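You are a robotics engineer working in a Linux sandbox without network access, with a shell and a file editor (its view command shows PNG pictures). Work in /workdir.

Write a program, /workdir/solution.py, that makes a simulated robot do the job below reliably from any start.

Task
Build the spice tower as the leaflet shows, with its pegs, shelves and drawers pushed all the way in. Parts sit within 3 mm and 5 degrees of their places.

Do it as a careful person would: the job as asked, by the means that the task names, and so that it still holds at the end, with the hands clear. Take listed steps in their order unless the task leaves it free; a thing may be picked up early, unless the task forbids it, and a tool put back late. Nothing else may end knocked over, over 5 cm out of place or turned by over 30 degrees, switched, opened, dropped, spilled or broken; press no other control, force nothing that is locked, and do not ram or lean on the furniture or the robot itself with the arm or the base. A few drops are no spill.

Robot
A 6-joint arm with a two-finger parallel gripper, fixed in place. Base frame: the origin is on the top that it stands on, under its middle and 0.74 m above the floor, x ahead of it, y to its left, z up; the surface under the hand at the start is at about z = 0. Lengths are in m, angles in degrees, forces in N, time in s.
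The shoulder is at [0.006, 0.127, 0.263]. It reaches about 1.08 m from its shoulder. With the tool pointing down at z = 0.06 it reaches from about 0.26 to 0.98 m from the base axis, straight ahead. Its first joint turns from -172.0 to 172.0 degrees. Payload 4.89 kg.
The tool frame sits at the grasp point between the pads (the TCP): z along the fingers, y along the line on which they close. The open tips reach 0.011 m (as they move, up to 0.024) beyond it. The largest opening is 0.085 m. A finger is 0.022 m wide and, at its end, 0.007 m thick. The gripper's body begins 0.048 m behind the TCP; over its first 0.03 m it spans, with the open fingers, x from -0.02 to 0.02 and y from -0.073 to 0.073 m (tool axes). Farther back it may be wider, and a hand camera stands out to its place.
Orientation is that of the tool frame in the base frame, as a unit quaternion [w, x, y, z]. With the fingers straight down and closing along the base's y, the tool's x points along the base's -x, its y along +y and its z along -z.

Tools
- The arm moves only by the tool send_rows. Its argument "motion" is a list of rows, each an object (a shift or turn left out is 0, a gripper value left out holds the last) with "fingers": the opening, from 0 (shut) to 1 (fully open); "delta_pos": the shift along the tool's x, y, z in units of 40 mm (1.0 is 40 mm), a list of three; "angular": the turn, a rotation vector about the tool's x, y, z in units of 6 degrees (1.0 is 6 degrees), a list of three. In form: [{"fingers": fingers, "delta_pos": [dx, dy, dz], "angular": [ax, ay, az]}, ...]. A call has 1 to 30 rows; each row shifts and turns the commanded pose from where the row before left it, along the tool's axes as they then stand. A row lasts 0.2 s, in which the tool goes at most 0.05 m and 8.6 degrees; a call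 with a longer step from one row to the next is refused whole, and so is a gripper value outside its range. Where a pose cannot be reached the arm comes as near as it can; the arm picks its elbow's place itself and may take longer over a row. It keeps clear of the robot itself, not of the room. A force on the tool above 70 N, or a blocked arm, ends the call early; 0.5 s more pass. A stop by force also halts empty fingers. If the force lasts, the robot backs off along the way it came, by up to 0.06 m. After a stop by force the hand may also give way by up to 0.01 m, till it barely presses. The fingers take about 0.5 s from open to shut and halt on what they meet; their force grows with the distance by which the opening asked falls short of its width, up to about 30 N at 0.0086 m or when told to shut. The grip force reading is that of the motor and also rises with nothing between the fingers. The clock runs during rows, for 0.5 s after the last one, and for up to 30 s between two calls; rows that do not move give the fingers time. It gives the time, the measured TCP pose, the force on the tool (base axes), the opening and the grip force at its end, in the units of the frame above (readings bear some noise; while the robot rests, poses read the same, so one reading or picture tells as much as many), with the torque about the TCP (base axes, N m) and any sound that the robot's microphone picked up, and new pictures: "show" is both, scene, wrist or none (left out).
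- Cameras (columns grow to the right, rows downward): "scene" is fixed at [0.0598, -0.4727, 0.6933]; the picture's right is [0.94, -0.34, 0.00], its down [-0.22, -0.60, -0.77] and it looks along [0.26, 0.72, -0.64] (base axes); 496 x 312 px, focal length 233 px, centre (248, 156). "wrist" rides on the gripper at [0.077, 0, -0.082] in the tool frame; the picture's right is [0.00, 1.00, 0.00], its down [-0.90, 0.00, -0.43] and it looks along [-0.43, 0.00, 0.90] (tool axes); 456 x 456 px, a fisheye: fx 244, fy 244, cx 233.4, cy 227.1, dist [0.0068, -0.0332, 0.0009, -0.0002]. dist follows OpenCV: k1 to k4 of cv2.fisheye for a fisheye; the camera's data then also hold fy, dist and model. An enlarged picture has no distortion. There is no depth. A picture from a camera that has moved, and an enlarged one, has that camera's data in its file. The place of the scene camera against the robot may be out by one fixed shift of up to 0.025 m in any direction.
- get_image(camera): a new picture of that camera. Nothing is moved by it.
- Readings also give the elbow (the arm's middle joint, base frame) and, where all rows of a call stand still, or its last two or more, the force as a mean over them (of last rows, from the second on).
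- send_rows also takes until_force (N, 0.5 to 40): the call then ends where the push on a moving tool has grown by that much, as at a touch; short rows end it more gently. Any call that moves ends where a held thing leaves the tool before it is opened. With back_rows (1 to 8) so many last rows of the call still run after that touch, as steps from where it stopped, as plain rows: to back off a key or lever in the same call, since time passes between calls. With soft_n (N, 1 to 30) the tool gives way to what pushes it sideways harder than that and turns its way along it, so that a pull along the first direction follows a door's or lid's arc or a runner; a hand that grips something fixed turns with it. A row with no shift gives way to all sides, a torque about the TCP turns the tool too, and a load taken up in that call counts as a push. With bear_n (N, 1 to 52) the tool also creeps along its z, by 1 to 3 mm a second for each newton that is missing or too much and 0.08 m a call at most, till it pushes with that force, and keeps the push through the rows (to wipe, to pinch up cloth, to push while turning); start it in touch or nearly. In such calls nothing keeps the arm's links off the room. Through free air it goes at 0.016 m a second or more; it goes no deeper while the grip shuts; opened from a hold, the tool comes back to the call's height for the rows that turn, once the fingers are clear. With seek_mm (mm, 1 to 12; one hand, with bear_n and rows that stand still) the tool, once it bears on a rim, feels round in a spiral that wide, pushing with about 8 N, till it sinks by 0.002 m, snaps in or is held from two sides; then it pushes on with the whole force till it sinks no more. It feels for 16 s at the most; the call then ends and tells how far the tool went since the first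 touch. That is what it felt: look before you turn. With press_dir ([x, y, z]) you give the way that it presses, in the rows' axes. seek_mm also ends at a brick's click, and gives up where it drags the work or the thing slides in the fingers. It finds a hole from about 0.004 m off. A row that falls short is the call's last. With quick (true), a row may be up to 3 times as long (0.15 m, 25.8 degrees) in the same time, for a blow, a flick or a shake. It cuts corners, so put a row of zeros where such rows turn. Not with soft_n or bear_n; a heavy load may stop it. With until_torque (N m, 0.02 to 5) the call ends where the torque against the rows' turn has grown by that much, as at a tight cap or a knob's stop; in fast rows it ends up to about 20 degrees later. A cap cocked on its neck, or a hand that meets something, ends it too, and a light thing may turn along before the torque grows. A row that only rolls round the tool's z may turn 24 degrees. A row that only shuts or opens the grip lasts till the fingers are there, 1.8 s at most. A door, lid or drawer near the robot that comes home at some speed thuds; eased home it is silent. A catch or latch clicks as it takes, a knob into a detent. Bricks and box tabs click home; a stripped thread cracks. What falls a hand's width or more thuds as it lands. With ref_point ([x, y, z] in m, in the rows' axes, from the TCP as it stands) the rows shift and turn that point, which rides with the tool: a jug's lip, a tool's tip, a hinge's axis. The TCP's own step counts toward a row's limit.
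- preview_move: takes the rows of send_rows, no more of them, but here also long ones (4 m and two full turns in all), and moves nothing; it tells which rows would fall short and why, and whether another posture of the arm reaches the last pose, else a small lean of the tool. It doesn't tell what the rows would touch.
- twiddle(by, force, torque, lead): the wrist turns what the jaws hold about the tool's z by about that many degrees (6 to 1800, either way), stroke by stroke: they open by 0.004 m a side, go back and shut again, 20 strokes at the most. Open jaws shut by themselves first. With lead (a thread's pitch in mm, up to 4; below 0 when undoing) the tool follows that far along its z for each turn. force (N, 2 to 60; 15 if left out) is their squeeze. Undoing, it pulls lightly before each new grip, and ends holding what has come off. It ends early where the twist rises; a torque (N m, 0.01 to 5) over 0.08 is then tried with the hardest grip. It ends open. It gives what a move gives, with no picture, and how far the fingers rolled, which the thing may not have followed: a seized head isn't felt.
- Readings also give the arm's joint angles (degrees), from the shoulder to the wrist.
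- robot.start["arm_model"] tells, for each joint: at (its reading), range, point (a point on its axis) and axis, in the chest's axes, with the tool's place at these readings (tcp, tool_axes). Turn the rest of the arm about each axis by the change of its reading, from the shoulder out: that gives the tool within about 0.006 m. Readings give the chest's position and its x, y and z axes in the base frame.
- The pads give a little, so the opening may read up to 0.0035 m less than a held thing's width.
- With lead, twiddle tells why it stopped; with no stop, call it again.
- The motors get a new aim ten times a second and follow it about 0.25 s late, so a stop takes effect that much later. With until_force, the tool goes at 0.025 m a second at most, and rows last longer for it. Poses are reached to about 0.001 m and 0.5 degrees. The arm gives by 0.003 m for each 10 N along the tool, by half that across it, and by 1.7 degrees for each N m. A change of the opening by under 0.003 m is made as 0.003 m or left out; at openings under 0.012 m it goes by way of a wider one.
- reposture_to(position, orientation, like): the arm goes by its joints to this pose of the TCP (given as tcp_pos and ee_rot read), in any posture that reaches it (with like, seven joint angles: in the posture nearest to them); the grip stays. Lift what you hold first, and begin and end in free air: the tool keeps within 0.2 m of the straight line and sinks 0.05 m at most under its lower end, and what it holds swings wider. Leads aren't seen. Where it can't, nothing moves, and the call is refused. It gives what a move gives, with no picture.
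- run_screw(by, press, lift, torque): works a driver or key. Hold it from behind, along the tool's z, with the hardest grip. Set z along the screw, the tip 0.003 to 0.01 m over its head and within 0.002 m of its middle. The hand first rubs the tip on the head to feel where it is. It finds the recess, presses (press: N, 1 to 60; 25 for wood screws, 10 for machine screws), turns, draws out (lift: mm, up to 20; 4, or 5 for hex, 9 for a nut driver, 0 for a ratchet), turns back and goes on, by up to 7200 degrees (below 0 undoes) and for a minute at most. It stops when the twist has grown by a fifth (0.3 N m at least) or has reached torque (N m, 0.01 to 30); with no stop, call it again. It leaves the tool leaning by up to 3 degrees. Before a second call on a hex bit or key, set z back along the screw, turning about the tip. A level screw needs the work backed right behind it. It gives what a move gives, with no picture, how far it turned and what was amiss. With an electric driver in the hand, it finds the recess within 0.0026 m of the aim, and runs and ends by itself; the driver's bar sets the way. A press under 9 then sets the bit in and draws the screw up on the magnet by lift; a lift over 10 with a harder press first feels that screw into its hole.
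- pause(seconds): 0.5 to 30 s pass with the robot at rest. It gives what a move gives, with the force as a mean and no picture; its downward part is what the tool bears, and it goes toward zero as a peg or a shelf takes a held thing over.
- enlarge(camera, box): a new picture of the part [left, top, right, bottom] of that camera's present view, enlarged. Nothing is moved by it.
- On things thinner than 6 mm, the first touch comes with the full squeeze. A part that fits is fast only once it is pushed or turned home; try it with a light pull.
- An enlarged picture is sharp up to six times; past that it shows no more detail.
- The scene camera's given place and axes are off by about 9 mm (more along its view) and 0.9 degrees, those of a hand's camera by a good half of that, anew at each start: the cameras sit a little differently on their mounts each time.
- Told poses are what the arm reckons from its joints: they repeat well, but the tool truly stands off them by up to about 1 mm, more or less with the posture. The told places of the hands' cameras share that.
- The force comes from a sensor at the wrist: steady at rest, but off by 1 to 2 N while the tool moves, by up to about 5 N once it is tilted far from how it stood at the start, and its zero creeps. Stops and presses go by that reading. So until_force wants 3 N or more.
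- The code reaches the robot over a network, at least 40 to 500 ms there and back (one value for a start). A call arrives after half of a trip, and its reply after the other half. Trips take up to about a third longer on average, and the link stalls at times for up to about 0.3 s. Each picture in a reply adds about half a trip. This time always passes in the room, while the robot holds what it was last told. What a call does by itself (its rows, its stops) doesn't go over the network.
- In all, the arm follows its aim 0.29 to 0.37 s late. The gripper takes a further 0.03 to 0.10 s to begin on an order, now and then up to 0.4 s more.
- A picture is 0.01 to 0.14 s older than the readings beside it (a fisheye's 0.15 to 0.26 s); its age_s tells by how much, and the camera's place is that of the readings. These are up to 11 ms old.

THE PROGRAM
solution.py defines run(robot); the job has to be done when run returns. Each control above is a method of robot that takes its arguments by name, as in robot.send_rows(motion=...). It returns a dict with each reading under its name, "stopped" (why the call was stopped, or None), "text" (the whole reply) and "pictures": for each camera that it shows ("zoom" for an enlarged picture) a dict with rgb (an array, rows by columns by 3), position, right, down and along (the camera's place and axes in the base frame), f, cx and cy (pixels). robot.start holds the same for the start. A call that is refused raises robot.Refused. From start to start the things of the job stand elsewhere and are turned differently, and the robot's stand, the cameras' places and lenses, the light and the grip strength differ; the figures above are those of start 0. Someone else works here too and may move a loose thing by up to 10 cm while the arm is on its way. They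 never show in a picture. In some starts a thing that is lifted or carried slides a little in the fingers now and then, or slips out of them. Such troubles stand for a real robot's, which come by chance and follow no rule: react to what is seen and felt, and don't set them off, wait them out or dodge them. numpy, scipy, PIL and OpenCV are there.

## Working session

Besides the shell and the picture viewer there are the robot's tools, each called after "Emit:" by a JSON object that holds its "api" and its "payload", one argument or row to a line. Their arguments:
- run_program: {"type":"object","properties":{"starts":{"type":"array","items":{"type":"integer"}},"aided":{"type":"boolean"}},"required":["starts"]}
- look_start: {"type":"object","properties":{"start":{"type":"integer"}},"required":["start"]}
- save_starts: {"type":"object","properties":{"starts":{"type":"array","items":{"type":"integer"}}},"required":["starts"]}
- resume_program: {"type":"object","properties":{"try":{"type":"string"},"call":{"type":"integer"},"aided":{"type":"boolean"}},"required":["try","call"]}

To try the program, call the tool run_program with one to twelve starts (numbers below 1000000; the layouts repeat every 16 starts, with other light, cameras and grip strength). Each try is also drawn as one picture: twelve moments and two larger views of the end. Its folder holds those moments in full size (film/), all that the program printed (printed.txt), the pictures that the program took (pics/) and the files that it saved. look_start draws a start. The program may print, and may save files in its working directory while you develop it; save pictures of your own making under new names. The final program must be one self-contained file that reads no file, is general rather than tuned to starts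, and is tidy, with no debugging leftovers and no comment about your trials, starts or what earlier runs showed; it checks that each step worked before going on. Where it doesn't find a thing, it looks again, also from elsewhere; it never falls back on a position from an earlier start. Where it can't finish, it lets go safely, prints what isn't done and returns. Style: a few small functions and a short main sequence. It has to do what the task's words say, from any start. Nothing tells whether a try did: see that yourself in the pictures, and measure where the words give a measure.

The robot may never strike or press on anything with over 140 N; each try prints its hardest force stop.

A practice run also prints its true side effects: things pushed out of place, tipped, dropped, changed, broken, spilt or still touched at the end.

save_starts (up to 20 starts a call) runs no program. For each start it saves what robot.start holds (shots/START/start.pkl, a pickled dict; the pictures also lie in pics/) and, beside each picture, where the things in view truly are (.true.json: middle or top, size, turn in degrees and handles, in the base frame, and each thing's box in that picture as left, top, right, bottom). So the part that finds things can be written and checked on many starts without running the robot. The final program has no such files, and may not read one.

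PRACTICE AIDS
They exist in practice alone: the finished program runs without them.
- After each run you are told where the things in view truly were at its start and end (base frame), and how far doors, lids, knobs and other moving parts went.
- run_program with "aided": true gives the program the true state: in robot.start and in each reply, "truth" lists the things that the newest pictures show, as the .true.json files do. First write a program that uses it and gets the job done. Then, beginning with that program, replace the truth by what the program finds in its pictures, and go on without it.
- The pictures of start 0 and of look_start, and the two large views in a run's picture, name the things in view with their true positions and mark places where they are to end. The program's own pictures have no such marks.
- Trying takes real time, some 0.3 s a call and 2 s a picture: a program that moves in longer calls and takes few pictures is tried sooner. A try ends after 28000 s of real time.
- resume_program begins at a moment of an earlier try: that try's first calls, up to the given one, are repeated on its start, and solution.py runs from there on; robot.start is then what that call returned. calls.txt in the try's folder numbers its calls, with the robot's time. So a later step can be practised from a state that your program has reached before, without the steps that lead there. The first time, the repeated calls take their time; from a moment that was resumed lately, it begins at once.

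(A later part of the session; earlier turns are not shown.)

```bash
cd /workdir && cat src/e_vision.py src/f_eyes.py
```

```text
# ---------------------------------------------------------------- seeing

BINS = 12    # edge directions that are told apart
RANDOM = np.random.default_rng(0)
TINTS = {    # middles and half widths of lightness, warmth and redness, all from the logs of the colours
    'white': ((5.35, 0.09, -0.03), (0.65, 0.11, 0.06)), 'pale': ((5.1, 0.37, -0.085), (0.7, 0.13, 0.06)),
    'brown': ((4.7, 0.53, 0.01), (0.8, 0.24, 0.075)), 'black': ((4.1, 0.22, 0.03), (0.75, 0.18, 0.12)),
    'blue': ((5.0, -0.27, -0.06), (0.9, 0.2, 0.12)), 'green': ((5.0, 0.1, -0.42), (0.9, 0.2, 0.23)),
    'yellow': ((5.1, 0.6, -0.4), (1.0, 0.24, 0.22))}
LIGHTS = [(0.62, -0.09), (1, -0.1), (1, -0.01), (1, 0.08)]    # gain and cast of the warmth: glaring, cool, plain, warm
PAINT_WEIGHT = 0.4
MOUNT_SIGMAS, ARM_SIGMAS = (4, 4, 9, 0.5, 0.5, 0.5), (0.7, 0.7, 0.7, 0.15, 0.15, 0.15)


def hues(tones):
    return tones @ np.float32([[1 / 3, 1, 1], [1 / 3, 0, -2], [1 / 3, -1, 1]])


def tinted(tones, tint):
    """How well the tones go with the tint under each of the lights, from -1 to 1."""
    middle, widths = np.float32(TINTS[tint])
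    seen, lit = hues(tones), [middle * (1, gain, 1) + (0.4 * (1 - gain), cast, 0.2 * cast) for gain, cast in LIGHTS]
    return np.array([3.5 - 3 * norm((seen - np.float32(hue)) / widths, axis=-1) for hue in lit]).clip(-1, 1)


def edge_strengths(tones):
    """For each direction of the normal, how sharp a straight edge runs through each pixel (0 to 1)."""
    gx, gy = (cv2.Sobel(tones, -1, *order, scale=1 / 8) for order in ((1, 0), (0, 1)))
    v, u = np.mgrid[-4:5, -4:5]
    maps = []
    for angle in np.arange(BINS) * np.pi / BINS:
        c, s = float(np.cos(angle)), float(np.sin(angle))
        line = np.exp(-2 * (u * c + v * s) ** 2 - (v * c - u * s) ** 2 / 10)
        slope = cv2.filter2D(gx * c + gy * s, -1, line / line.sum())
        slope = np.sqrt(cv2.transform(slope * slope, np.ones((1, 3))))
        maps.append((slope - cv2.GaussianBlur(slope, (0, 0), 3)).clip(0))
    maps = np.array(maps)
    maps = (maps - 0.6 * np.roll(maps, BINS // 2, 0) - 0.3 * maps.max(0)).clip(0)
    return maps / (maps + 0.012)


def votes(strengths, slack):
    """How much more of an edge there is within the slack of each pixel than all around."""
    disc = cv2.getStructuringElement(cv2.MORPH_ELLIPSE, (2 * slack + 1,) * 2)
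    spread = (cv2.blur(cv2.dilate(strength, disc), (slack | 1,) * 2) for strength in strengths)
    return np.array([image - cv2.blur(image, (8 * slack + 9,) * 2) for image in spread])


def direction_bins(ways):
    return np.round(np.arctan2(ways[..., 0], -ways[..., 1]) * BINS / np.pi).astype(int) % BINS


def sample(image, pixels):
    pixels = (pixels - 0.5).astype(np.float32)
    return cv2.remap(image, pixels[..., 0], pixels[..., 1], cv2.INTER_LINEAR, borderMode=cv2.BORDER_REPLICATE)


@dataclass
class Camera:
    mount: np.ndarray    # where it truly sits, against its told pose
    sigmas: tuple = MOUNT_SIGMAS    # how far that may be off in one picture


class Picture:
    """A picture of the wrist camera, with the pose and opening of the hand that took it."""

    def __init__(self, data, camera, tool, width):
        self.focal, self.centre, self.dist = data['f'], np.array([data['cx'], data['cy']]), data.get('dist')
        self.camera, self.told = camera, shift(*np.multiply(data['position'], 1000))
        self.told[:3, :3] = Rotation.from_matrix(np.c_[data['right'], data['down'], data['along']]).as_matrix()
        self.hand = (hand_shape(round(width), False), tool)
        self.tones = cv2.GaussianBlur(np.log(data['rgb'].astype(np.float32) + 30), (0, 0), 0.7)
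        self.cache = {}

    @property
    def pose(self):
        return self.told @ self.camera.mount

    @property
    def eye(self):
        return self.pose[:3, 3]

    def votes(self, slack):
        if slack not in self.cache:
            self.cache[slack] = votes(self.votes(0), slack) if slack else edge_strengths(self.tones)
        return self.cache[slack]

    def colours(self, points):
        return sample(self.tones, self.pixels(points)[None])[0]

    def pixels(self, points):
        local = apply(inv(self.pose), points)
        if self.dist is None:
            return self.centre + self.focal * local[..., :2] / local[..., 2:].clip(1)
        angle = np.arctan2(norm(local[..., :2], axis=-1, keepdims=True), local[..., 2:]).clip(max=1.5)
        return self.centre + self.focal * unit(local[..., :2]) * angle * np.polyval([*self.dist[::-1], 1], angle ** 2)

    def shows(self, points, others=()):
        """Which points are in the frame and not behind the hand or the other (shape, pose) pairs."""
        pixels = self.pixels(points)
        seen = ((pixels > 4) & (pixels < np.subtract(self.tones.shape[1::-1], 4))).all(1)
        if self.dist is not None:
            seen &= norm(pixels - self.centre, axis=1) < self.focal
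        for shape, pose in (self.hand, *others):
            seen[seen] = ~shape.hides(apply(inv(pose), points[seen]), apply(inv(pose), self.eye), 0.5)
        return seen

    def shows_of(self, shape, pose, points, others=()):
        """Which of these points of a shape, given in its own axes, can be seen."""
        seen = self.shows(apply(pose, points), others)
        seen[seen] = ~shape.hides(points[seen], apply(inv(pose), self.eye), -0.1)
        return seen


class Outline:
    """The edges of a shape that a picture should show, and how they move with its pose."""

    def __init__(self, shape, pose, picture, others):
        seen = picture.shows_of(shape, pose, shape.points, others)
        points = shape.points[seen]
        self.picture, self.pixels = picture, picture.pixels(apply(pose, points))
        self.rates = np.stack([(picture.pixels(apply(pose @ step(change), points)) - self.pixels) * 100
                               for change in np.eye(6) / 100], axis=-1)
        ways = np.einsum('nij,nj->ni', self.rates[..., :3], shape.ways[seen])
        self.scale = picture.focal / norm(apply(pose, shape.middle) - picture.eye)
        self.weights = (norm(ways, axis=1) / self.scale).clip(max=1)
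        self.normals, self.bins = unit(ways)[:, ::-1] * [-1, 1], direction_bins(ways)
        self.across = np.einsum('ni,nij->nj', self.normals, self.rates)

    def support(self, changes, slack, most=250):
        """How well the picture bears out the edges after each of the pose changes (about 0 to 0.8)."""
        some = slice(None, None, 1 + len(self.pixels) // most)
        maps = self.picture.votes(slack)
        u, v = (self.pixels[some, :, None] + self.rates[some] @ np.transpose(changes)).transpose(1, 0, 2)
        found = maps[self.bins[some, None], v.clip(0, maps.shape[1] - 1).astype(int), u.clip(0, maps.shape[2] - 1).astype(int)]
        return self.weights[some] @ found / (self.weights[some].sum() + 3)

    def offsets(self, reach):
        """How far from each edge point the picture has an edge, and how trusty that is."""
        steps = np.arange(-reach - 2, reach + 3)
        line = self.pixels[:, None] + steps[:, None] * self.normals[:, None]
        along = self.normals[:, None, ::-1] * [1, -1]
        profile = np.mean([sample(self.picture.tones, line + side * along) for side in (-2, 0, 2)], axis=0)
        slope = norm(profile[:, 2:] - profile[:, :-2], axis=-1) / 2
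        before, here, after = slope[:, :-2], slope[:, 1:-1], slope[:, 2:]
        merit = (here >= np.maximum(before, after)) * here / (here + 0.08) * np.exp(-(steps[2:-2] / reach) ** 2)
        best = np.arange(len(merit)), merit.argmax(1)
        fine = (before - after)[best] / (2 * (before - 2 * here + after)[best].clip(max=-1e-6))
        return steps[2:-2][best[1]] + fine.clip(-0.5, 0.5), (merit[best] > 0) * here[best] ** 2 / (here[best] ** 2 + 0.04 ** 2)


def doubt_about(frame, *sigmas):
    """The covariance of a pose that is unsure by the six sigmas along and about a frame's axes."""
    ways = np.kron(np.eye(2), frame[:3, :3])
    ways[:3, 3:] = np.radians(np.cross(frame[:3, 3], frame[:3, :3].T).T)
    return ways @ np.diag(np.square(sigmas)) @ ways.T


@dataclass
class Match:
    pose: np.ndarray
    doubt: np.ndarray    # the covariance of a change of the pose, in its own axes
    support: float = 0
    seen: float = 0      # the share of all its edges that was in view


def best_guess(outline, start, doubt):
    """The likeliest change of pose, by trying many at random around the best ones so far."""
    pool, spread, weight = np.array([start]), doubt, inv(doubt)
    for _ in range(4):
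        scatter = np.sqrt(np.einsum('ni,ij,nj->n', outline.across, spread, outline.across).mean())
        changes = np.vstack([pool, pool[RANDOM.integers(len(pool), size=1500)]
                             + RANDOM.multivariate_normal(np.zeros(6), spread, 1500, method='eigh')])
        merits = outline.support(changes - start, 2 ** int(np.log2(scatter / 2.5).clip(0, 3)))
        pool = changes[np.argsort(0.004 * ((changes @ weight) * changes).sum(1) - merits)[:40]]
        spread = spread * 0.2
    return pool[0]


def fit(shape, guess, doubt, picture, others=()):
    """Fits the shape's edges to the picture, starting from a guess with that covariance."""
    change, known = np.zeros(6), inv(doubt)
    for reach in (0, 4, 3, 2):
        outline = Outline(shape, guess @ step(change), picture, others)
        if len(outline.pixels) < 12:
            return Match(guess, doubt)
        if not reach:
            change = best_guess(outline, change, doubt)
            continue
        (offsets, trust), move = outline.offsets(reach), np.zeros(6)
        noise = 1 + outline.scale
        for _ in range(4):
            weights = trust * outline.weights / (1 + (3 * (offsets - outline.across @ move) / reach) ** 2) / noise ** 2
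            known = inv(doubt) + outline.across.T * weights @ outline.across
            move = np.linalg.solve(known, outline.across.T @ (weights * offsets) - inv(doubt) @ change)
        change = change + move
    support = outline.support([move], 1 + (outline.scale > 2.5), most=2000)[0]
    return Match(guess @ step(change), inv(known), support, len(outline.pixels) / len(shape.points))


def paint_support(kind, pose, picture, others=()):
    """How well the colours go with the thing at this pose, from -1 to 1."""
    means = []
    for tint, points in kind.paint.items():
        seen = picture.shows_of(kind.shape, pose, points, others)
        means.append(tinted(picture.colours(apply(pose, points)), tint) @ seen / (seen.sum() + 0.5))
    return np.min(means, axis=0).max()


def overhead(pictures, corner, cells, cell, height, tints, others):
    """Edge votes, and the fit of each tint, on a level grid, as means over the pictures that show a cell."""
    v, u = np.mgrid[:cells, :cells]
    points = np.dstack([corner[0] + u * cell, corner[1] + v * cell, np.full(u.shape, height)])
    total, count, coarse = 0, 0, points[2::5, 2::5]
    for picture in pictures:
        shown = cv2.resize(np.float32(picture.shows(coarse.reshape(-1, 3), others).reshape(coarse.shape[:2])), u.shape)
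        blur = 0.4 * cell * picture.focal / norm(points[cells // 2, cells // 2] - picture.eye)
        tones = sample(cv2.GaussianBlur(picture.tones, (0, 0), blur), picture.pixels(points))
        total += shown * np.vstack([votes(edge_strengths(tones), 1), *[tinted(tones, tint) for tint in tints]])
        count += shown
    return np.split(np.int16(200 * total / count.clip(1)), BINS + len(LIGHTS) * np.arange(len(tints)))


def scan(kind, lie, pictures, centre, reach, others):
    """Scores and poses near the centre at which a thing, lying so, best explains what is seen from above."""
    shape, up = kind.shape, lie[2, :3]
    cell = min(shape.radius / 20, 2.5 if shape.radius < 150 else 6)
    cells, rim, corner = int(2 * reach / cell), int(1.15 * shape.radius / cell) + 2, np.array(centre[:2]) - reach

    def uppermost(points):
        return ~shape.hides(points + 0.5 * up, 1e5 * up, 0.1)

    edges = np.flatnonzero((abs(shape.ways @ up) < 0.3) & uppermost(shape.points))
    edges = edges[::1 + len(edges) // 120]
    groups = [apply(lie, shape.points[edges])] + [apply(lie, points[uppermost(points)]) for points in kind.paint.values()]
    top = groups[0][:, 2].max()

    @lru_cache(maxsize=None)
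    def maps(level):
        return overhead(pictures, corner - rim * cell, cells + 2 * rim, cell, top - 3 * cell * level, kind.paint, others)

    def mean(group, yaw, layers):
        total = 0
        for (u, v, z), layer in zip(apply(turn(z=yaw), groups[group]) / cell, layers):
            u, v = round(u) + rim, round(v) + rim
            total += maps(round((top / cell - z) / 3))[group][layer, v:v + cells, u:u + cells]
        return total / np.float32(200 * len(groups[group]))

    scores = np.zeros((72, cells, cells), np.float32)
    for k in range(72):
        paints = [mean(group, 5 * k, itertools.repeat(slice(None))) for group in range(1, len(groups))]
        scores[k] = mean(0, 5 * k, direction_bins(shape.ways[edges] @ (turn(z=5 * k) @ lie)[:3, :3].T))
        scores[k] += PAINT_WEIGHT * np.min(paints, axis=0).max(0)
    for _ in range(16):
        k, v, u = np.unravel_index(scores.argmax(), scores.shape)
        yield scores[k, v, u], shift(*corner + cell * np.array([u, v])) @ turn(z=5 * k) @ lie
        scores[np.arange(k - 5, k + 6) % 72, max(v - 8, 0):v + 9, max(u - 8, 0):u + 9] = -1


def lying(shape, turns, height):
    """The pose of a shape that is turned so and rests at that height, its middle over the origin."""
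    pose = turn(*turns)
    return shift(*-apply(pose, shape.middle)[:2], height - apply(pose, shape.corners)[:, 2].min()) @ pose


def scenery(things, *but):
    """The (shape, pose) pairs of the things that may stand in the way of a look."""
    return [(thing.kind.shape, thing.pose) for thing in things if thing.pose is not None and thing not in but
            and thing.name not in BOARDS]


def rate(kind, guess, doubt, pictures, others):
    """Fits a thing to one picture after the other. Gives how well they bear it out, and its pose."""
    match, ratings, shares = Match(guess, doubt), [], []
    for picture in pictures:
        near = doubt_about(inv(match.pose) @ picture.pose, *picture.camera.sigmas)
        match = fit(kind.shape, match.pose, match.doubt + near, picture, others)
        ratings.append(match.support + PAINT_WEIGHT * paint_support(kind, match.pose, picture, others))
        shares.append(match.seen)
    return np.dot(ratings, shares) / (sum(shares) + 0.03), match.pose


def recognise(kind, pictures, centre, reach, things):
    """Ratings and poses, the best first, of what looks like this kind and is none of the known things."""
    shape, small = kind.shape, kind.shape.radius < 150
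    others = scenery(things)
    tall = [other for other in others if other[0].radius > 150]
    rivals = others if small else [(thing.kind.shape, thing.pose) for thing in things if thing.pose is not None]
    guesses = [guess for turns in kind.lies for height in kind.heights
               for guess in scan(kind, lying(shape, turns, height), pictures, centre, reach, tall)
               if not any(encloses(*rival, apply(guess[1], shape.middle)) for rival in rivals)]
    guesses.sort(key=lambda guess: -guess[0])
    sigmas = (4, 4, 5, 5, 5, 4) if small else (6, 6, 1, 0.2, 0.2, 3)
    matches = [rate(kind, pose, doubt_about(inv(pose) @ shift(*apply(pose, shape.middle)), *sigmas), pictures, others)
               for score, pose in guesses[:8] if score > 0.6 * guesses[0][0]]
    return sorted(matches, key=lambda match: -match[0])


def encloses(shape, pose, point):
    local = apply(inv(pose), point)
    return ((local > shape.low - 2) & (local < shape.high + 2)).all()


def calibrate(camera, pictures, base):
    """Finds the camera's mount from pictures of the base on the table. Gives the base's pose."""
    mount_sigmas, base_sigmas = np.array(MOUNT_SIGMAS), np.array([8, 8, 1.5, 0.1, 0.1, 3])
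    for share in (1, 0.5, 0.25):
        views, flat = [], shift(*base[:2, 3]) @ turn(z=heading(base))
        for picture in pictures:
            doubt = doubt_about(inv(flat) @ picture.pose, *share * mount_sigmas) + doubt_about(shift(), *share * base_sigmas)
            match = fit(BASE.shape, flat, doubt, picture)
            weight = np.linalg.cholesky(inv(match.doubt + doubt_about(shift(), 0.4, 0.4, 0.4, 0.15, 0.15, 0.15))).T
            views.append((picture.told, inv(picture.pose) @ match.pose, weight))

        def misfits(x):
            return np.concatenate([weight @ between(told @ step(x[:6]) @ seen, flat @ step(x[6:])) for told, seen, weight in views]
                                  + [x / np.r_[mount_sigmas, base_sigmas]])

        result = least_squares(misfits, np.zeros(12), loss='soft_l1')
        camera.mount, base = step(result.x[:6]), flat @ step(result.x[6:])
    camera.sigmas = ARM_SIGMAS
    return base, abs(result.fun).max()
# ---------------------------------------------------------------- looking

class Eyes:
    """Takes the wrist camera to things, finds them and measures them."""

    def __init__(self, arm):
        self.arm, self.camera = arm, Camera(shift())
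        self.first = Picture(arm.reply['pictures']['wrist'], self.camera, arm.pose, arm.width)

    def picture(self, points=None):
        """The whole view, or the part of it that has these points, enlarged."""
        arm, size = self.arm, len(self.first.tones)
        if points is None:
            data = arm.robot.get_image(camera='wrist')['pictures']['wrist']
        else:
            pixels = self.first.pixels(apply(self.first.hand[1] @ inv(arm.pose), points)).clip(0, size)
            half = np.clip(np.ptp(pixels, axis=0).max() / 2 + 4, size / 12, 150)
            middle = ((pixels.min(0) + pixels.max(0)) / 2).clip(half, size - half)
            data = arm.robot.enlarge(camera='wrist', box=[int(v) for v in np.r_[middle - half, middle + half]])['pictures']['zoom']
        return Picture(data, self.camera, arm.pose, arm.width)

    def go_to_see(self, target, distance, slants, earlier=(), yaws=range(0, 360, 20), but=None):
        """Takes the camera to the nearest free place with a new view of the target. False if there is none."""
        arm, now = self.arm, joints_for(self.arm.aim)
        options = []
        for (rank, slant), yaw in itertools.product(enumerate(slants), yaws):
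            lens = shift(*target) @ turn(z=yaw) @ turn(y=-slant) @ DOWN @ shift(z=-distance) @ turn(y=-12)
            joints = joints_for(lens @ inv(LENS))
            fresh = all(unit(lens[:3, 3] - target) @ unit(picture.eye - target) < 0.86 for picture in earlier)
            if joints is not None and fresh:
                options.append((abs(joints - (joints if now is None else now)).max() + 70 * rank, lens))
        for _, lens in sorted(options, key=lambda option: option[0]):
            hidden = any(shape.hides(apply(inv(pose), [target]), apply(inv(pose), lens[:3, 3]), 3)[0]
                         for shape, pose in scenery(arm.things, arm.load, but) if not encloses(shape, pose, target))
            if not hidden and arm.clearance(lens @ inv(LENS), laden=True) > 15:
                arm.travel(lens @ inv(LENS))
                return True
        return False

    def views(self, target, radius, distance, count=2, slants=(25, 12, 40, 55), but=None):
        """Pictures of all within the radius of the target, from different sides."""
        pictures = []
        while len(pictures) < count and any(self.go_to_see(target, distance + more, slants, pictures, but=but) for more in (0, 80, 160)):
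            across = np.array([self.arm.pose[:3, 1], np.cross(self.arm.pose[:3, 1], unit(target - apply(self.arm.pose, LENS[:3, 3])))])
            pictures.append(self.picture(target + radius * np.vstack([across, -across])))
        return pictures
```

```bash
cd /workdir && cat src/g_plan.py dev/h_job_old.py dev/x_survey.py dev/x_log.py dev/x_phys.py
```

```text
# ---------------------------------------------------------------- choosing grips and places

def room(arm, thing, stations):
    """The least clearance over tool poses and openings; it gives up at the first that has none."""
    gap = np.inf
    for pose, width in stations:
        gap = min(gap, arm.clearance(pose, width, ignore=thing))
        if gap <= 0:
            break
    return gap


def room_to_take(arm, thing, pose, grip):
    """The clearance for taking the thing up, or laying it down, at this pose."""
    tool = pose @ grip.pose
    return room(arm, thing, [(tool, grip.width), (shift(z=25) @ tool, grip.width)]
                + [(tool @ shift(z=-back), grip.opening) for back in (0, 30, 60)])


def short_of(kind, place, left):
    """The pose of a part that has so far left to go to its place."""
    return place @ shift(*-left * unit(np.array(kind.entry, float)))


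def room_to_fit(arm, thing, place, grip):
    """The clearance for putting the thing into its place, and how much is then left to push."""
    kind, length = thing.kind, norm(thing.kind.entry)
    for left in np.linspace(0.4, 1, 4) * kind.pushed if kind.pushed else [0]:
        tool = short_of(kind, place, left) @ grip.pose
        gap = room(arm, thing, [(tool @ shift(z=-back), grip.opening) for back in (0, 30, 60)]
                   + [(short_of(kind, place, far) @ grip.pose, grip.width) for far in (left, length, length + 40)])
        if gap > 0:
            break
    return gap, left


def pushing_poses(kind, place):
    """Tool poses whose fingertips' leading corners touch the front of the part in its place."""
    for lean, flip in ((-38, 0), (-50, 0), (-62, 180)):
        corner = shift(11 if flip == 0 else -11, 0, -fingertips(PUSH_OPENING))
        yield place @ shift(*kind.push_at) @ ALONG_X @ turn(y=lean) @ turn(z=flip) @ DOWN @ corner


def room_to_push(arm, thing, tool, place):
    return room(arm, thing, [(shift(*-back * place[:3, 1]) @ tool, PUSH_OPENING) for back in (4, 70)])


PUSH_OPENING = 26


def free_space(arm, thing, pose):
    """How far the thing, at this pose, is from all others."""
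    points = apply(pose, thing.kind.shape.points)
    return min(other.kind.shape.distance(apply(inv(other.pose), points)).min()
               for other in arm.things if other is not thing and other.pose is not None)


def fitting_grips(arm, thing, place):
    return [grip for grip in thing.kind.grips if grip.final and room_to_fit(arm, thing, place, grip)[0] > 0]


def taking_grips(arm, thing, pose, candidates):
    return (grip for grip in candidates if room_to_take(arm, thing, pose, grip) > 0)


def spare_places(arm, thing):
    """Poses on the boards' open halves where the thing could be laid down."""
    boards = [board for board in arm.things if board.name.endswith('board') and board.pose is not None]
    for board, x, yaw in itertools.product(boards, (55, 0, -55), range(0, 360, 30)):
        spot = board.pose @ shift(x, -55, 8) @ turn(z=yaw)
        if free_space(arm, thing, shift(z=12) @ spot @ thing.kind.rests[0]) > 10:
            yield spot


def regrip_plan(arm, thing, fitting):
    """A grip and a pose to lay the thing down in, from which it can be taken for fitting."""
    takers = list(taking_grips(arm, thing, thing.pose, thing.kind.grips))
    for final in fitting if takers else []:
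        for spot in spare_places(arm, thing):
            if room_to_take(arm, thing, spot @ thing.kind.rests[0], final) > 0:
                for rest in thing.kind.rests:
                    for grip in taking_grips(arm, thing, spot @ rest, takers):
                        return grip, spot @ rest
    raise Setback(f'there is no way to take the {thing.name}')


# ---------------------------------------------------------------- handling

def take(arm, eyes, thing, grip):
    """Closes the fingers on the thing and lifts it clear."""
    arm.fingers(grip.opening)
    arm.travel(thing.pose @ grip.pose @ shift(z=-60))
    eyes.confirm(thing)
    tool = thing.pose @ grip.pose
    arm.slide(tool @ shift(z=-35))
    if not arm.slide(tool, until_force=6) and norm(between(arm.pose, tool)[:3]) > 3:
        raise Setback(f'the fingers met something on their way to the {thing.name}')
    arm.fingers(0)
    if abs(arm.width - grip.width) > 3.5:
        raise Setback(f'the fingers missed the {thing.name}')
    arm.load, arm.hold = thing, inv(grip.pose)
    if not arm.slide(shift(z=25) @ arm.aim, 50):
        raise Setback(f'the {thing.name} could not be lifted')


def let_go(arm, opening):
    if arm.load:
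        arm.load.pose = arm.pose @ arm.hold
    arm.load = None
    arm.fingers(opening)
    arm.slide(arm.aim @ shift(z=-60), 70)


def lay_down(arm, eyes, pose, opening):
    """Sets the held thing down at the pose, feeling for the surface."""
    arm.travel(shift(z=25) @ pose @ inv(arm.hold))
    eyes.measure_hold()
    arm.slide(shift(z=8) @ pose @ inv(arm.hold))
    arm.slide(shift(z=-1) @ pose @ inv(arm.hold), 8, until_force=4)
    let_go(arm, opening)


def move(arm, eyes, thing, grip, pose):
    take(arm, eyes, thing, grip)
    lay_down(arm, eyes, pose, grip.opening)


def insert(arm, eyes, tower, place, grip):
    """Lines the held part up with its seat by sight and puts it in."""
    thing, length = arm.load, norm(arm.load.kind.entry)
    left = room_to_fit(arm, thing, tower.pose @ place, grip)[1]

    def tool(far):
        return short_of(thing.kind, tower.pose @ place, far) @ inv(arm.hold)

    arm.travel(tool(length + 40))
    eyes.measure_tower(tower)
    eyes.measure_hold()
    arm.slide(tool(length + 4), 50)
    eyes.measure_tower(tower)
    eyes.measure_hold()
    probe(arm, eyes, tool, length, left)
    let_go(arm, grip.opening)


def push_home(arm, eyes, tower, thing, place):
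    seat = tower.pose @ place
    tool = next((t for t in pushing_poses(thing.kind, seat) if room_to_push(arm, thing, t, seat) > 0), None)
    if tool is None:
        raise Setback(f'the {thing.name} cannot be reached for pushing')
    arm.fingers(PUSH_OPENING)
    arm.travel(shift(*-70 * seat[:3, 1]) @ tool)
    probe_push(arm, eyes, lambda far: shift(*-far * seat[:3, 1]) @ tool)
    arm.slide(shift(*-70 * seat[:3, 1]) @ tool)


def run(robot):
    robot=Spy(robot); arm=robot.arm=Arm(robot); eyes=Eyes(arm); cam=eyes.camera
    try:
        arm.slide(shift(z=450-arm.aim[2,3])@arm.aim,200)
        TAG[0]='sweep'; P=[]
        az=np.degrees(np.arctan2(arm.aim[1,3],arm.aim[0,3]))
        for a in (15,-15,-45)[::1 if az>-15 else -1]:
            arm.travel(turn(z=a)@shift(620,0,470)@DOWN); P.append(eyes.picture())
        t=np.vstack([p.tones[::4,::4].reshape(-1,3) for p in P]); wh=t[abs(t[:,0]-t[:,2]-.1)<.15]; cam.white=np.median(wh[wh[:,1]>np.percentile(wh[:,1],80)],0)
        r,pose=recognise(BASE,P,(450,-100),750,arm.things)[0]; base=Thing('base',BASE,pose); arm.things.append(base)
        a=max(np.degrees(np.arctan2(pose[1,3],pose[0,3])),-52); TAG[0]='over'; Q=[]
        for roll in (-105,0,105):
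            arm.travel(turn(z=a)@shift(min(norm(pose[:2,3]),680),0,470)@turn(z=roll)@DOWN); Q.append(eyes.picture())
        out=[r]
        for n,k in (('leaflet',LEAFLET),('board',BOARD),('board',BOARD)):
            r,pose=recognise(k,Q,base.middle,520,arm.things)[0]; out.append(r); arm.things.append(Thing(n,k,pose))
        print(np.round(out,2).tolist())
        for t in arm.things[-2:]: t.kind=LOADED_BOARD
        TAG[0]='base'; B=eyes.views(base.middle,100,250,4,(35,22,48),but=base)
        base.pose,mis=calibrate(cam,B,base.pose); print(len(B),mis,between(shift(),cam.mount))
        TAG[0]='leaflet'; t=arm.things[2]; eyes.views(t.middle,280,450,2,but=t)
        for t in arm.things[-2:]:
            TAG[0]='board'; eyes.views(t.middle*[1,1,0],270,400,2,(12,25,40),but=t)
        print(arm.reply['time'])
    except Exception as e:
        import traceback; traceback.print_exc(limit=-2); print(repr(e))
    pickle.dump(LOG,open('log.pkl','wb')); pickle.dump(cam.mount,open('mount.pkl','wb'))


import pickle
np.set_printoptions(precision=1,suppress=True,linewidth=170)
LOG=[]; TAG=['']
class Spy:
    "records pictures (and truth, when aided)"
    def __init__(s,robot): s.r=robot; s.start=robot.start; s.Refused=robot.Refused; s.last=robot.start; s.truth=robot.start.get('truth'); s.arm=None
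    def __getattr__(s,n):
        def call(**k):
            r=getattr(s.r,n)(**k)
            if 'tcp_pos' in r: s.last=r
            if n in('get_image','enlarge'):
                s.truth=r.get('truth'); a=s.arm
                LOG.append(dict(tag=TAG[0],pic=list(r['pictures'].values())[0],T=a.pose,w=a.width,truth=s.truth,load=a.load and a.load.name,hold=a.hold,things=[(t.name,t.pose) for t in a.things],time=s.last['time']))
            return r
        return call
import pickle
LENS=shift(77,0,-81)@turn(y=-25.5)
KINDS={'base':BASE,'side':SIDE,'top':TOP,'peg':PEG,'shelf':SHELF,'leaflet':LEAFLET,'panel board':PANEL_BOARD,'drawer board':DRAWER_BOARD}
np.set_printoptions(precision=1,suppress=True,linewidth=170)
def viewpoint(target,distance,yaw,slant):
    return shift(*target)@turn(z=yaw)@turn(y=-slant)@DOWN@shift(z=-distance)@turn(y=-10)@inv(LENS)
class Eyes:
    def __init__(s,arm): s.arm=arm; s.log=[]
    def snap(s,tag,box=None):
        arm=s.arm; robot=arm.robot
        r=robot.get_image(camera='wrist') if box is None else robot.enlarge(camera='wrist',box=box)
        s.log.append(dict(tag=tag,pic=r['pictures']['wrist' if box is None else 'zoom'],T=arm.pose,truth=r.get('truth'),w=arm.width,load=arm.load and arm.load.name,hold=arm.hold,things=[(t.name,t.pose) for t in arm.things])); s.truth=r['truth']
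    def show(s,*names):
        print('     ',[(NAMES[t['name']],(np.array(t['centre'])*1000).round().astype(int).tolist(),t['yaw'],t['tilt']) for t in s.truth if NAMES.get(t['name']) in names])
    def confirm(s,thing):
        s.snap('confirm '+thing.name); s.snap('confirm '+thing.name,[120,70,346,296])
        c=[true_pose(t) for t in s.truth if NAMES.get(t['name'])==thing.name]
        if c:
            p=min(c,key=lambda p:norm(p[:3,3]-thing.pose[:3,3])); d=between(thing.pose,p)
            if norm(d[:3])>1.2 or norm(d[3:])>1.2: print('  moved',thing.name,d); thing.pose=p
    def measure_hold(s): s.snap('hold '+s.arm.load.name,[120,90,346,316])
    def measure_tower(s,tower): s.snap('tower')
def rep(arm,tag): print('  ',tag,arm.reply['contact_force'],(arm.reply['stopped'] or '')[:30],arm.reply.get('sound',''),end=';')
def probe(arm,eyes,tool,length,left):
    for far in np.linspace(length-3,left,4):
        ok=arm.slide(tool(far),10,until_force=5); rep(arm,f'in {far:.0f}')
        if not ok: break
    eyes.snap('in'); eyes.show('base',arm.load.name)
def probe_push(arm,eyes,tool):
    eyes.snap('prepush'); eyes.show('base','shelf','green drawer','blue drawer','yellow drawer')
    for far in (15,5,1,-1.5):
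        ok=arm.slide(tool(far),20,until_force=6); rep(arm,f'push {far:.0f}')
    eyes.snap('pushed'); eyes.show('base','top')
def run(robot):
    arm=Arm(robot); eyes=Eyes(arm)
    arm.things=[Thing(n,KINDS.get(n,DRAWER),np.array(p)) for n,p in LAYOUTS[min(LAYOUTS,key=lambda k:norm(np.array(k)-robot.start['tcp_pos'][:2]))]]
    g={t.name:t for t in arm.things}; base=g['base']; done=[]
    arm.things.sort(key=lambda t:t.name!='panel board')
    a,b=g['panel board'].pose[:3,3],g['drawer board'].pose[:3,3]; yaw=np.degrees(np.arctan2(*(b-a)[1::-1]))
    site=shift(*(a+b)/2)@turn(z=yaw)@shift(0,-20)@turn(z=-90)
    def retry(t,f):
        for k in range(4):
            try: return f()
            except Setback as e:
                print('  SETBACK',e,arm.reply['time'])
                if arm.load and arm.width>3: raise
                arm.load=None; arm.slide(shift(z=60)@arm.aim); arm.fingers(60); eyes.confirm(t); eyes.show(t.name)
    def part(t,kind,place):
        fitting=fitting_grips(arm,t,base.pose@place)
        grip=next(taking_grips(arm,t,t.pose,fitting),None)
        if grip is None:
            k,p=regrip_plan(arm,t,fitting); print(' regrip',[i for i,x in enumerate(kind.grips) if x is k],p[:3,3],heading(p)); move(arm,eyes,t,k,p); t.pose=p; eyes.confirm(t); grip=next(taking_grips(arm,t,t.pose,fitting))
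        print(' grip',[i for i,x in enumerate(kind.grips) if x is grip])
        take(arm,eyes,t,grip); insert(arm,eyes,base,place,grip)
        if kind.pushed: push_home(arm,eyes,base,t,place)
    try:
        arm.slide(shift(z=400-arm.aim[2,3])@arm.aim,200)
        if g['leaflet'].pose[0,3]<430:
            t=g['leaflet']; move(arm,eyes,t,next(taking_grips(arm,t,t.pose,t.kind.grips)),t.pose@shift(130))
        retry(base,lambda:move(arm,eyes,base,next(taking_grips(arm,base,site,taking_grips(arm,base,base.pose,BASE.grips))),site))
        base.pose=shift(*base.pose[:2,3])@turn(z=heading(base.pose)); print('base',base.pose[:3,3],heading(base.pose))
        for name,kind,place in PLAN:
            print(name,arm.reply['time'])
            t=[t for t in arm.things if t.name==name and t not in done][0]; done.append(t)
            retry(t,lambda:part(t,kind,place))
            t.pose=base.pose@place; eyes.snap('after '+name); eyes.show('base',name); print('      want',apply(t.pose,kind.shape.middle))
    except Exception as e:
        import traceback; traceback.print_exc(limit=-2); print(repr(e))
    pickle.dump(eyes.log,open('log.pkl','wb'))
```

```bash
cd /workdir && cat dev/lib.py dev/truth.py dev/v10.py dev/t6.py dev/m.py dev/build.sh; ls runs; ls runs/013_start4 runs/013_start4/pics | head -30
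```

```text
import glob,pickle,sys,time,json
def _load(g):
    for f in sorted(glob.glob('/workdir/src/[a-z]_*.py')):
        exec(compile(open(f).read(),f,'exec'),g)
_load(globals())
np.set_printoptions(precision=2,suppress=True,linewidth=170)
def tile(ims,cols,path='/workdir/view/a.png'):
    h=max(i.shape[0] for i in ims); w=max(i.shape[1] for i in ims)
    M=np.zeros((h*((len(ims)+cols-1)//cols),w*cols,3),np.uint8)
    for k,i in enumerate(ims): M[k//cols*h:k//cols*h+i.shape[0],k%cols*w:k%cols*w+i.shape[1]]=i
    cv2.imwrite(path,M[...,::-1])
exec(open('/workdir/dev/truth.py').read())
KINDS={'base':BASE,'side':SIDE,'top':TOP,'peg':PEG,'shelf':SHELF,'leaflet':LEAFLET,**BOARDS,**{c+' drawer':k for c,k in DRAWERS.items()}}
def survey_dir(l): return f'/workdir/runs/010_start{l}' if l<4 else f'/workdir/runs/011_start{l+16}'
def layout(l):
    T=[Thing(n,KINDS.get(n,DRAWER),p) for n,p in pickle.load(open(survey_dir(l)+'/things.pkl','rb'))]
    T=[t for t in T if t.name!='leaflet']+[t for t in T if t.name=='leaflet'][:1]
    for t in T:
        if t.name=='peg' and t.pose[2,3]<-1: t.pose=shift(z=9)@t.pose@turn(x=90)@shift(z=-9)
    return T
def why(arm,pose,width,ignore=None):
    q=joints_for(pose)
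    if q is None:
        R=JOINT_RANGES.copy(); JOINT_RANGES[:]=[-999,999]; q=joints_for(pose); JOINT_RANGES[:]=R
        return f'ik{None if q is None else [(i+1,round(v)) for i,v in enumerate(q) if not R[i,0]<=v<=R[i,1]]}'
    T=arm.things; out=[]
    for t in [None]+T:
        if t is ignore and t: continue
        arm.things=[t] if t else []; g=arm.clearance(pose,width)
        if g<=0: out.append(f"{t.name if t else 'table'}{g:.0f}")
        if g<=0 and not t: break
    arm.things=T; return ','.join(out)
def why_take(arm,t,pose,k):
    tool=pose@k.pose
    for i,(p,w) in enumerate([(tool,k.width),(shift(z=25)@tool,k.width)]+[(tool@shift(z=-b),k.opening) for b in (0,30,60)]):
        r=why(arm,p,w,t)
        if r: return f'{i}:{r}'
    return 'ok' 
def survey_log(l): return pickle.load(open(survey_dir(l)+'/log.pkl','rb'))
class Fake:
    def __init__(s,l): s.start=pickle.load(open(f'/workdir/shots/{l}/start.pkl','rb'))
def pic_of(e,mount=np.eye(4)):
    p=Picture(e['pic'],mount if isinstance(mount,Camera) else Camera(mount),e['T'],e['w']); p.rgb=e['pic']['rgb']; return p
def overlay(p,items,others=(),sc=1.0,colour=(0,255,255)):
    im=cv2.resize(p.rgb,None,fx=sc,fy=sc,interpolation=cv2.INTER_CUBIC); im=(255*(im/255)**0.7).astype(np.uint8)
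    for k,(shape,pose) in enumerate(items):
        for q in Outline(shape,pose,p,[*others,*items[:k],*items[k+1:]]).pixels*sc:
            if sc>1.2: cv2.circle(im,tuple(q.astype(int)),1,colour,-1)
            else: im[int(q[1]),int(q[0])]=colour
    return im
def perr(shape,a,b,sym=()):
    "middle error in world, rotation error deg (min over symmetries)"
    d=apply(a,shape.middle)-apply(b,shape.middle)
    r=min((between(b@S,a)[3:] for S in (np.eye(4),*sym)),key=norm)
    return np.r_[d,r]
from scipy.optimize import least_squares
def mount_from_truth(entries):
    "mount from log entries whose truth lists the base"
    mount=np.eye(4)
    for rough in (1,0.3):
        views=[]
        for e in entries:
            b=[true_pose(t) for t in e['truth'] if NAMES.get(t['name'])=='base']
            if not b: continue
            p=pic_of(e,mount); oth=[(KINDS.get(NAMES[t['name']],DRAWER).shape,true_pose(t)) for t in e['truth'] if NAMES.get(t['name']) in('side','top')]
            m=fit(BASE.shape,b[0],doubt_about(inv(b[0])@p.pose,*np.multiply([4,4,9,.4,.4,.4],rough))+doubt_about(shift(),.5,.5,.3,.1,.1,.5),p,oth)
            if m.support>.25: views.append((p,inv(p.pose)@m.pose,np.linalg.cholesky(inv(m.doubt+doubt_about(shift(),.5,.5,.4,.15,.15,.4))).T,b[0]))
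        x=least_squares(lambda x:np.concatenate([w@between(p.told@step(x)@seen,b) for p,seen,w,b in views]+[x/[4,4,9,.4,.4,.4]]),np.zeros(6),loss='soft_l1').x
        mount=step(x)
    return mount,len(views)

def white_of(P):
    t=np.vstack([p.tones[::4,::4].reshape(-1,3) for p in P]); wh=t[abs(t[:,0]-t[:,2]-.1)<.15]; return np.median(wh[wh[:,1]>np.percentile(wh[:,1],80)],0)

def load(s,run='014'):
    L=pickle.load(open(f'/workdir/runs/{run}_start{s}/log.pkl','rb')); cam=Camera(np.eye(4)); P={}
    for e in L: P.setdefault(e['tag'],[]).append(pic_of(e,cam))
    return L,P,cam
def middles(s,run='014'):
    "true middles by name from all the truths in the log"
    d={}
    for e in pickle.load(open(f'/workdir/runs/{run}_start{s}/log.pkl','rb')):
        for t in e['truth'] or []:
            n=NAMES.get(t['name']); c=np.array(t['centre'])*1000
            if n and not any(norm(c-x[0])<15 for x in d.get(n,[])): d.setdefault(n,[]).append((c,t))
    return d
def show(res,kind,tr,n=3):
    out=[]; seen=[]
    for r,q in res:
        m=apply(q,kind.shape.middle)
        if any(norm(m-x)<25 for x in seen): continue
        seen.append(m); d=min(norm(m-x) for x in tr); out.append(f"{r*100:.0f}"+(f'*{d:.0f}' if d<25 else ''))
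    return ' '.join(out[:n])
NAMES={'spice tower base':'base','grooved side':'side','tower top':'top','locking peg':'peg','sliding shelf':'shelf','green spice drawer':'green drawer','yellow spice drawer':'yellow drawer','blue spice drawer':'blue drawer','spice tower leaflet':'leaflet','tower drawer board':'drawer board','tower panel board':'panel board'}
def true_pose(t):
    n=NAMES.get(t['name']); c=np.array(t['centre'])*1000; y=t['yaw']
    if n=='side':
        if t['tilt']>45: return shift(*c)@turn(z=y-90)@turn(y=90)@turn(z=-90)@shift(0,0,-91.5)
        return shift(*c)@turn(z=y)@shift(0,0,-91.5)
    if n=='peg': return shift(*c)@turn(z=y+180)@shift(z=-9)
    dz={'base':13,'top':19,'shelf':0,'leaflet':c[2],'drawer board':c[2],'panel board':c[2]}.get(n,24)
    return shift(*c)@turn(z=y)@shift(z=-dz)
exec(open('/workdir/dev/lib.py').read())
cv2.setNumThreads(1)
for s in map(int,sys.argv[2:]):
    L,P,cam=load(s); g={t.name:t for t in layout(s%16)}; t0=time.time(); T=[g['base'],g['leaflet']]; out=[]; tr=middles(s)
    if sys.argv[1]=='over':
        for n in ('side','blue drawer','green drawer','shelf'):
            k=replace(KINDS[n],lies=KINDS[n].lies[:1])
            out.append(n[:5]+' '+show(recognise(k,P['over'],T[0].middle,480,T),k,[c for c,_ in tr[n]],4))
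    else:
        b,mis=calibrate(cam,P['base'],g['base'].pose@step([4,-4,0,0,0,2])); pickle.dump(cam.mount,open(f'runs/014_start{s}/mount.pkl','wb')); out.append(f'{mis:.1f}')
        for board,names in (('panel board',('side','top','peg')),('drawer board',('shelf','blue drawer','green drawer','yellow drawer'))):
            Q=[p for p in P['board'] if norm(p.pixels(g[board].middle[None])[0]-228)<100]
            for n in names:
                k=KINDS[n]; res=recognise(k,Q,g[board].middle,240,T) if Q else []
                out.append(n[:5]+' '+show(res,k,[c for c,_ in tr[n]],3))
                for r,q in res:
                    if sum(t.name==n for t in T)<len(tr[n]) and not any(encloses(t.kind.shape,t.pose,apply(q,k.shape.middle)) for t in T): T.append(Thing(n,k,q))
    print(s,*out,round(time.time()-t0),sep=' | ',flush=True)
from lib import *
def dry(arm,site,verbose=False):
    things=list(arm.things); saved=[t.pose for t in things]; base=[t for t in things if t.name=='base'][0]
    out=[]; done=[]
    g=max(min(room_to_take(arm,base,base.pose,k),room_to_take(arm,base,site,k)) for k in BASE.grips); out.append(f'base {g:.0f}')
    base.pose=site
    for name,kind,place in PLAN:
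        t=[t for t in things if t.name==name and t not in done][0]; done.append(t); res=None
        fit=[(i,room_to_fit(arm,t,site@place,k)) for i,k in enumerate(kind.grips) if k.final]
        take=[room_to_take(arm,t,t.pose,k) for k in kind.grips]
        both=[(i,round(f[1])) for i,f in fit if f[0]>0 and take[i]>0]
        s=f"{name[:5]}:"+(f"{both[0][0]}/{both[0][1]}" if both else f"[fit{sum(f[0]>0 for i,f in fit)} take{sum(x>0 for x in take)}]")
        if kind.pushed: s+=' p'+''.join(str(int(room_to_push(arm,t,p,site@place)>0)) for p in pushing_poses(kind,site@place))
        out.append(s); t.pose=site@place
    for t,p in zip(things,saved): t.pose=p
    return ' '.join(out)
for l in map(int,sys.argv[1:]):
    arm=Arm(Fake(l)); arm.things=layout(l); g={t.name:t for t in arm.things}
    a,b=g['panel board'].pose[:3,3],g['drawer board'].pose[:3,3]; yaw=np.degrees(np.arctan2(*(b-a)[1::-1]))
    if l in (5,8,11,12,14): 
        print('leaf',[round(room_to_take(arm,g['leaflet'],p,k)) if np.isfinite(room_to_take(arm,g['leaflet'],p,k)) else None for p in (g['leaflet'].pose,g['leaflet'].pose@shift(130)) for k in LEAFLET.grips])
        g['leaflet'].pose=g['leaflet'].pose@shift(130)
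    for d in (-90,90):
        print(l,d,dry(arm,shift(*(a+b)/2)@turn(z=yaw)@shift(0,-20)@turn(z=d)))
import sys
from PIL import Image, ImageDraw
out=sys.argv[1]; cols=int(sys.argv[2]); sc=float(sys.argv[3]); fs=sys.argv[4:]
ims=[Image.open(f).convert('RGB') for f in fs]
w=int(max(i.width for i in ims)*sc); h=int(max(i.height for i in ims)*sc)
M=Image.new('RGB',(w*cols,h*((len(ims)+cols-1)//cols)))
for k,(i,f) in enumerate(zip(ims,fs)):
    i=i.resize((int(i.width*sc),int(i.height*sc)),Image.BICUBIC); ImageDraw.Draw(i).text((2,2),f.split('/')[-1],fill=(255,0,255))
    M.paste(i,((k%cols)*w,(k//cols)*h))
M.save(out)
#!/bin/bash
cd /workdir; cat src/[a-z]_*.py "$@" > solution.py; python3 -c "import solution" && wc -l solution.py
002_start1
003_start5
004_start5
005_start5
006_start5
007_start5
008_start5
009_start0
009_start1
010_start0
010_start1
010_start2
010_start3
011_start20
011_start21
011_start22
011_start23
011_start24
011_start25
011_start26
011_start27
011_start28
011_start29
011_start30
011_start31
012_start14
012_start4
013_start14
013_start4
014_start32
014_start33
014_start37
014_start39
014_start41
014_start43
014_start44
014_start46
runs/013_start4:
calls.txt
film
film.png
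log.pkl
pics
printed.txt
solution.py

runs/013_start4/pics:
000_scene.json
000_scene.png
000_wrist.json
000_wrist.png
005_wrist.json
005_wrist.png
006_zoom.json
006_zoom.png
014_zoom.json
014_zoom.png
022_wrist.json
022_wrist.png
023_zoom.json
023_zoom.png
031_wrist.json
031_wrist.png
032_zoom.json
032_zoom.png
034_wrist.json
034_wrist.png
```

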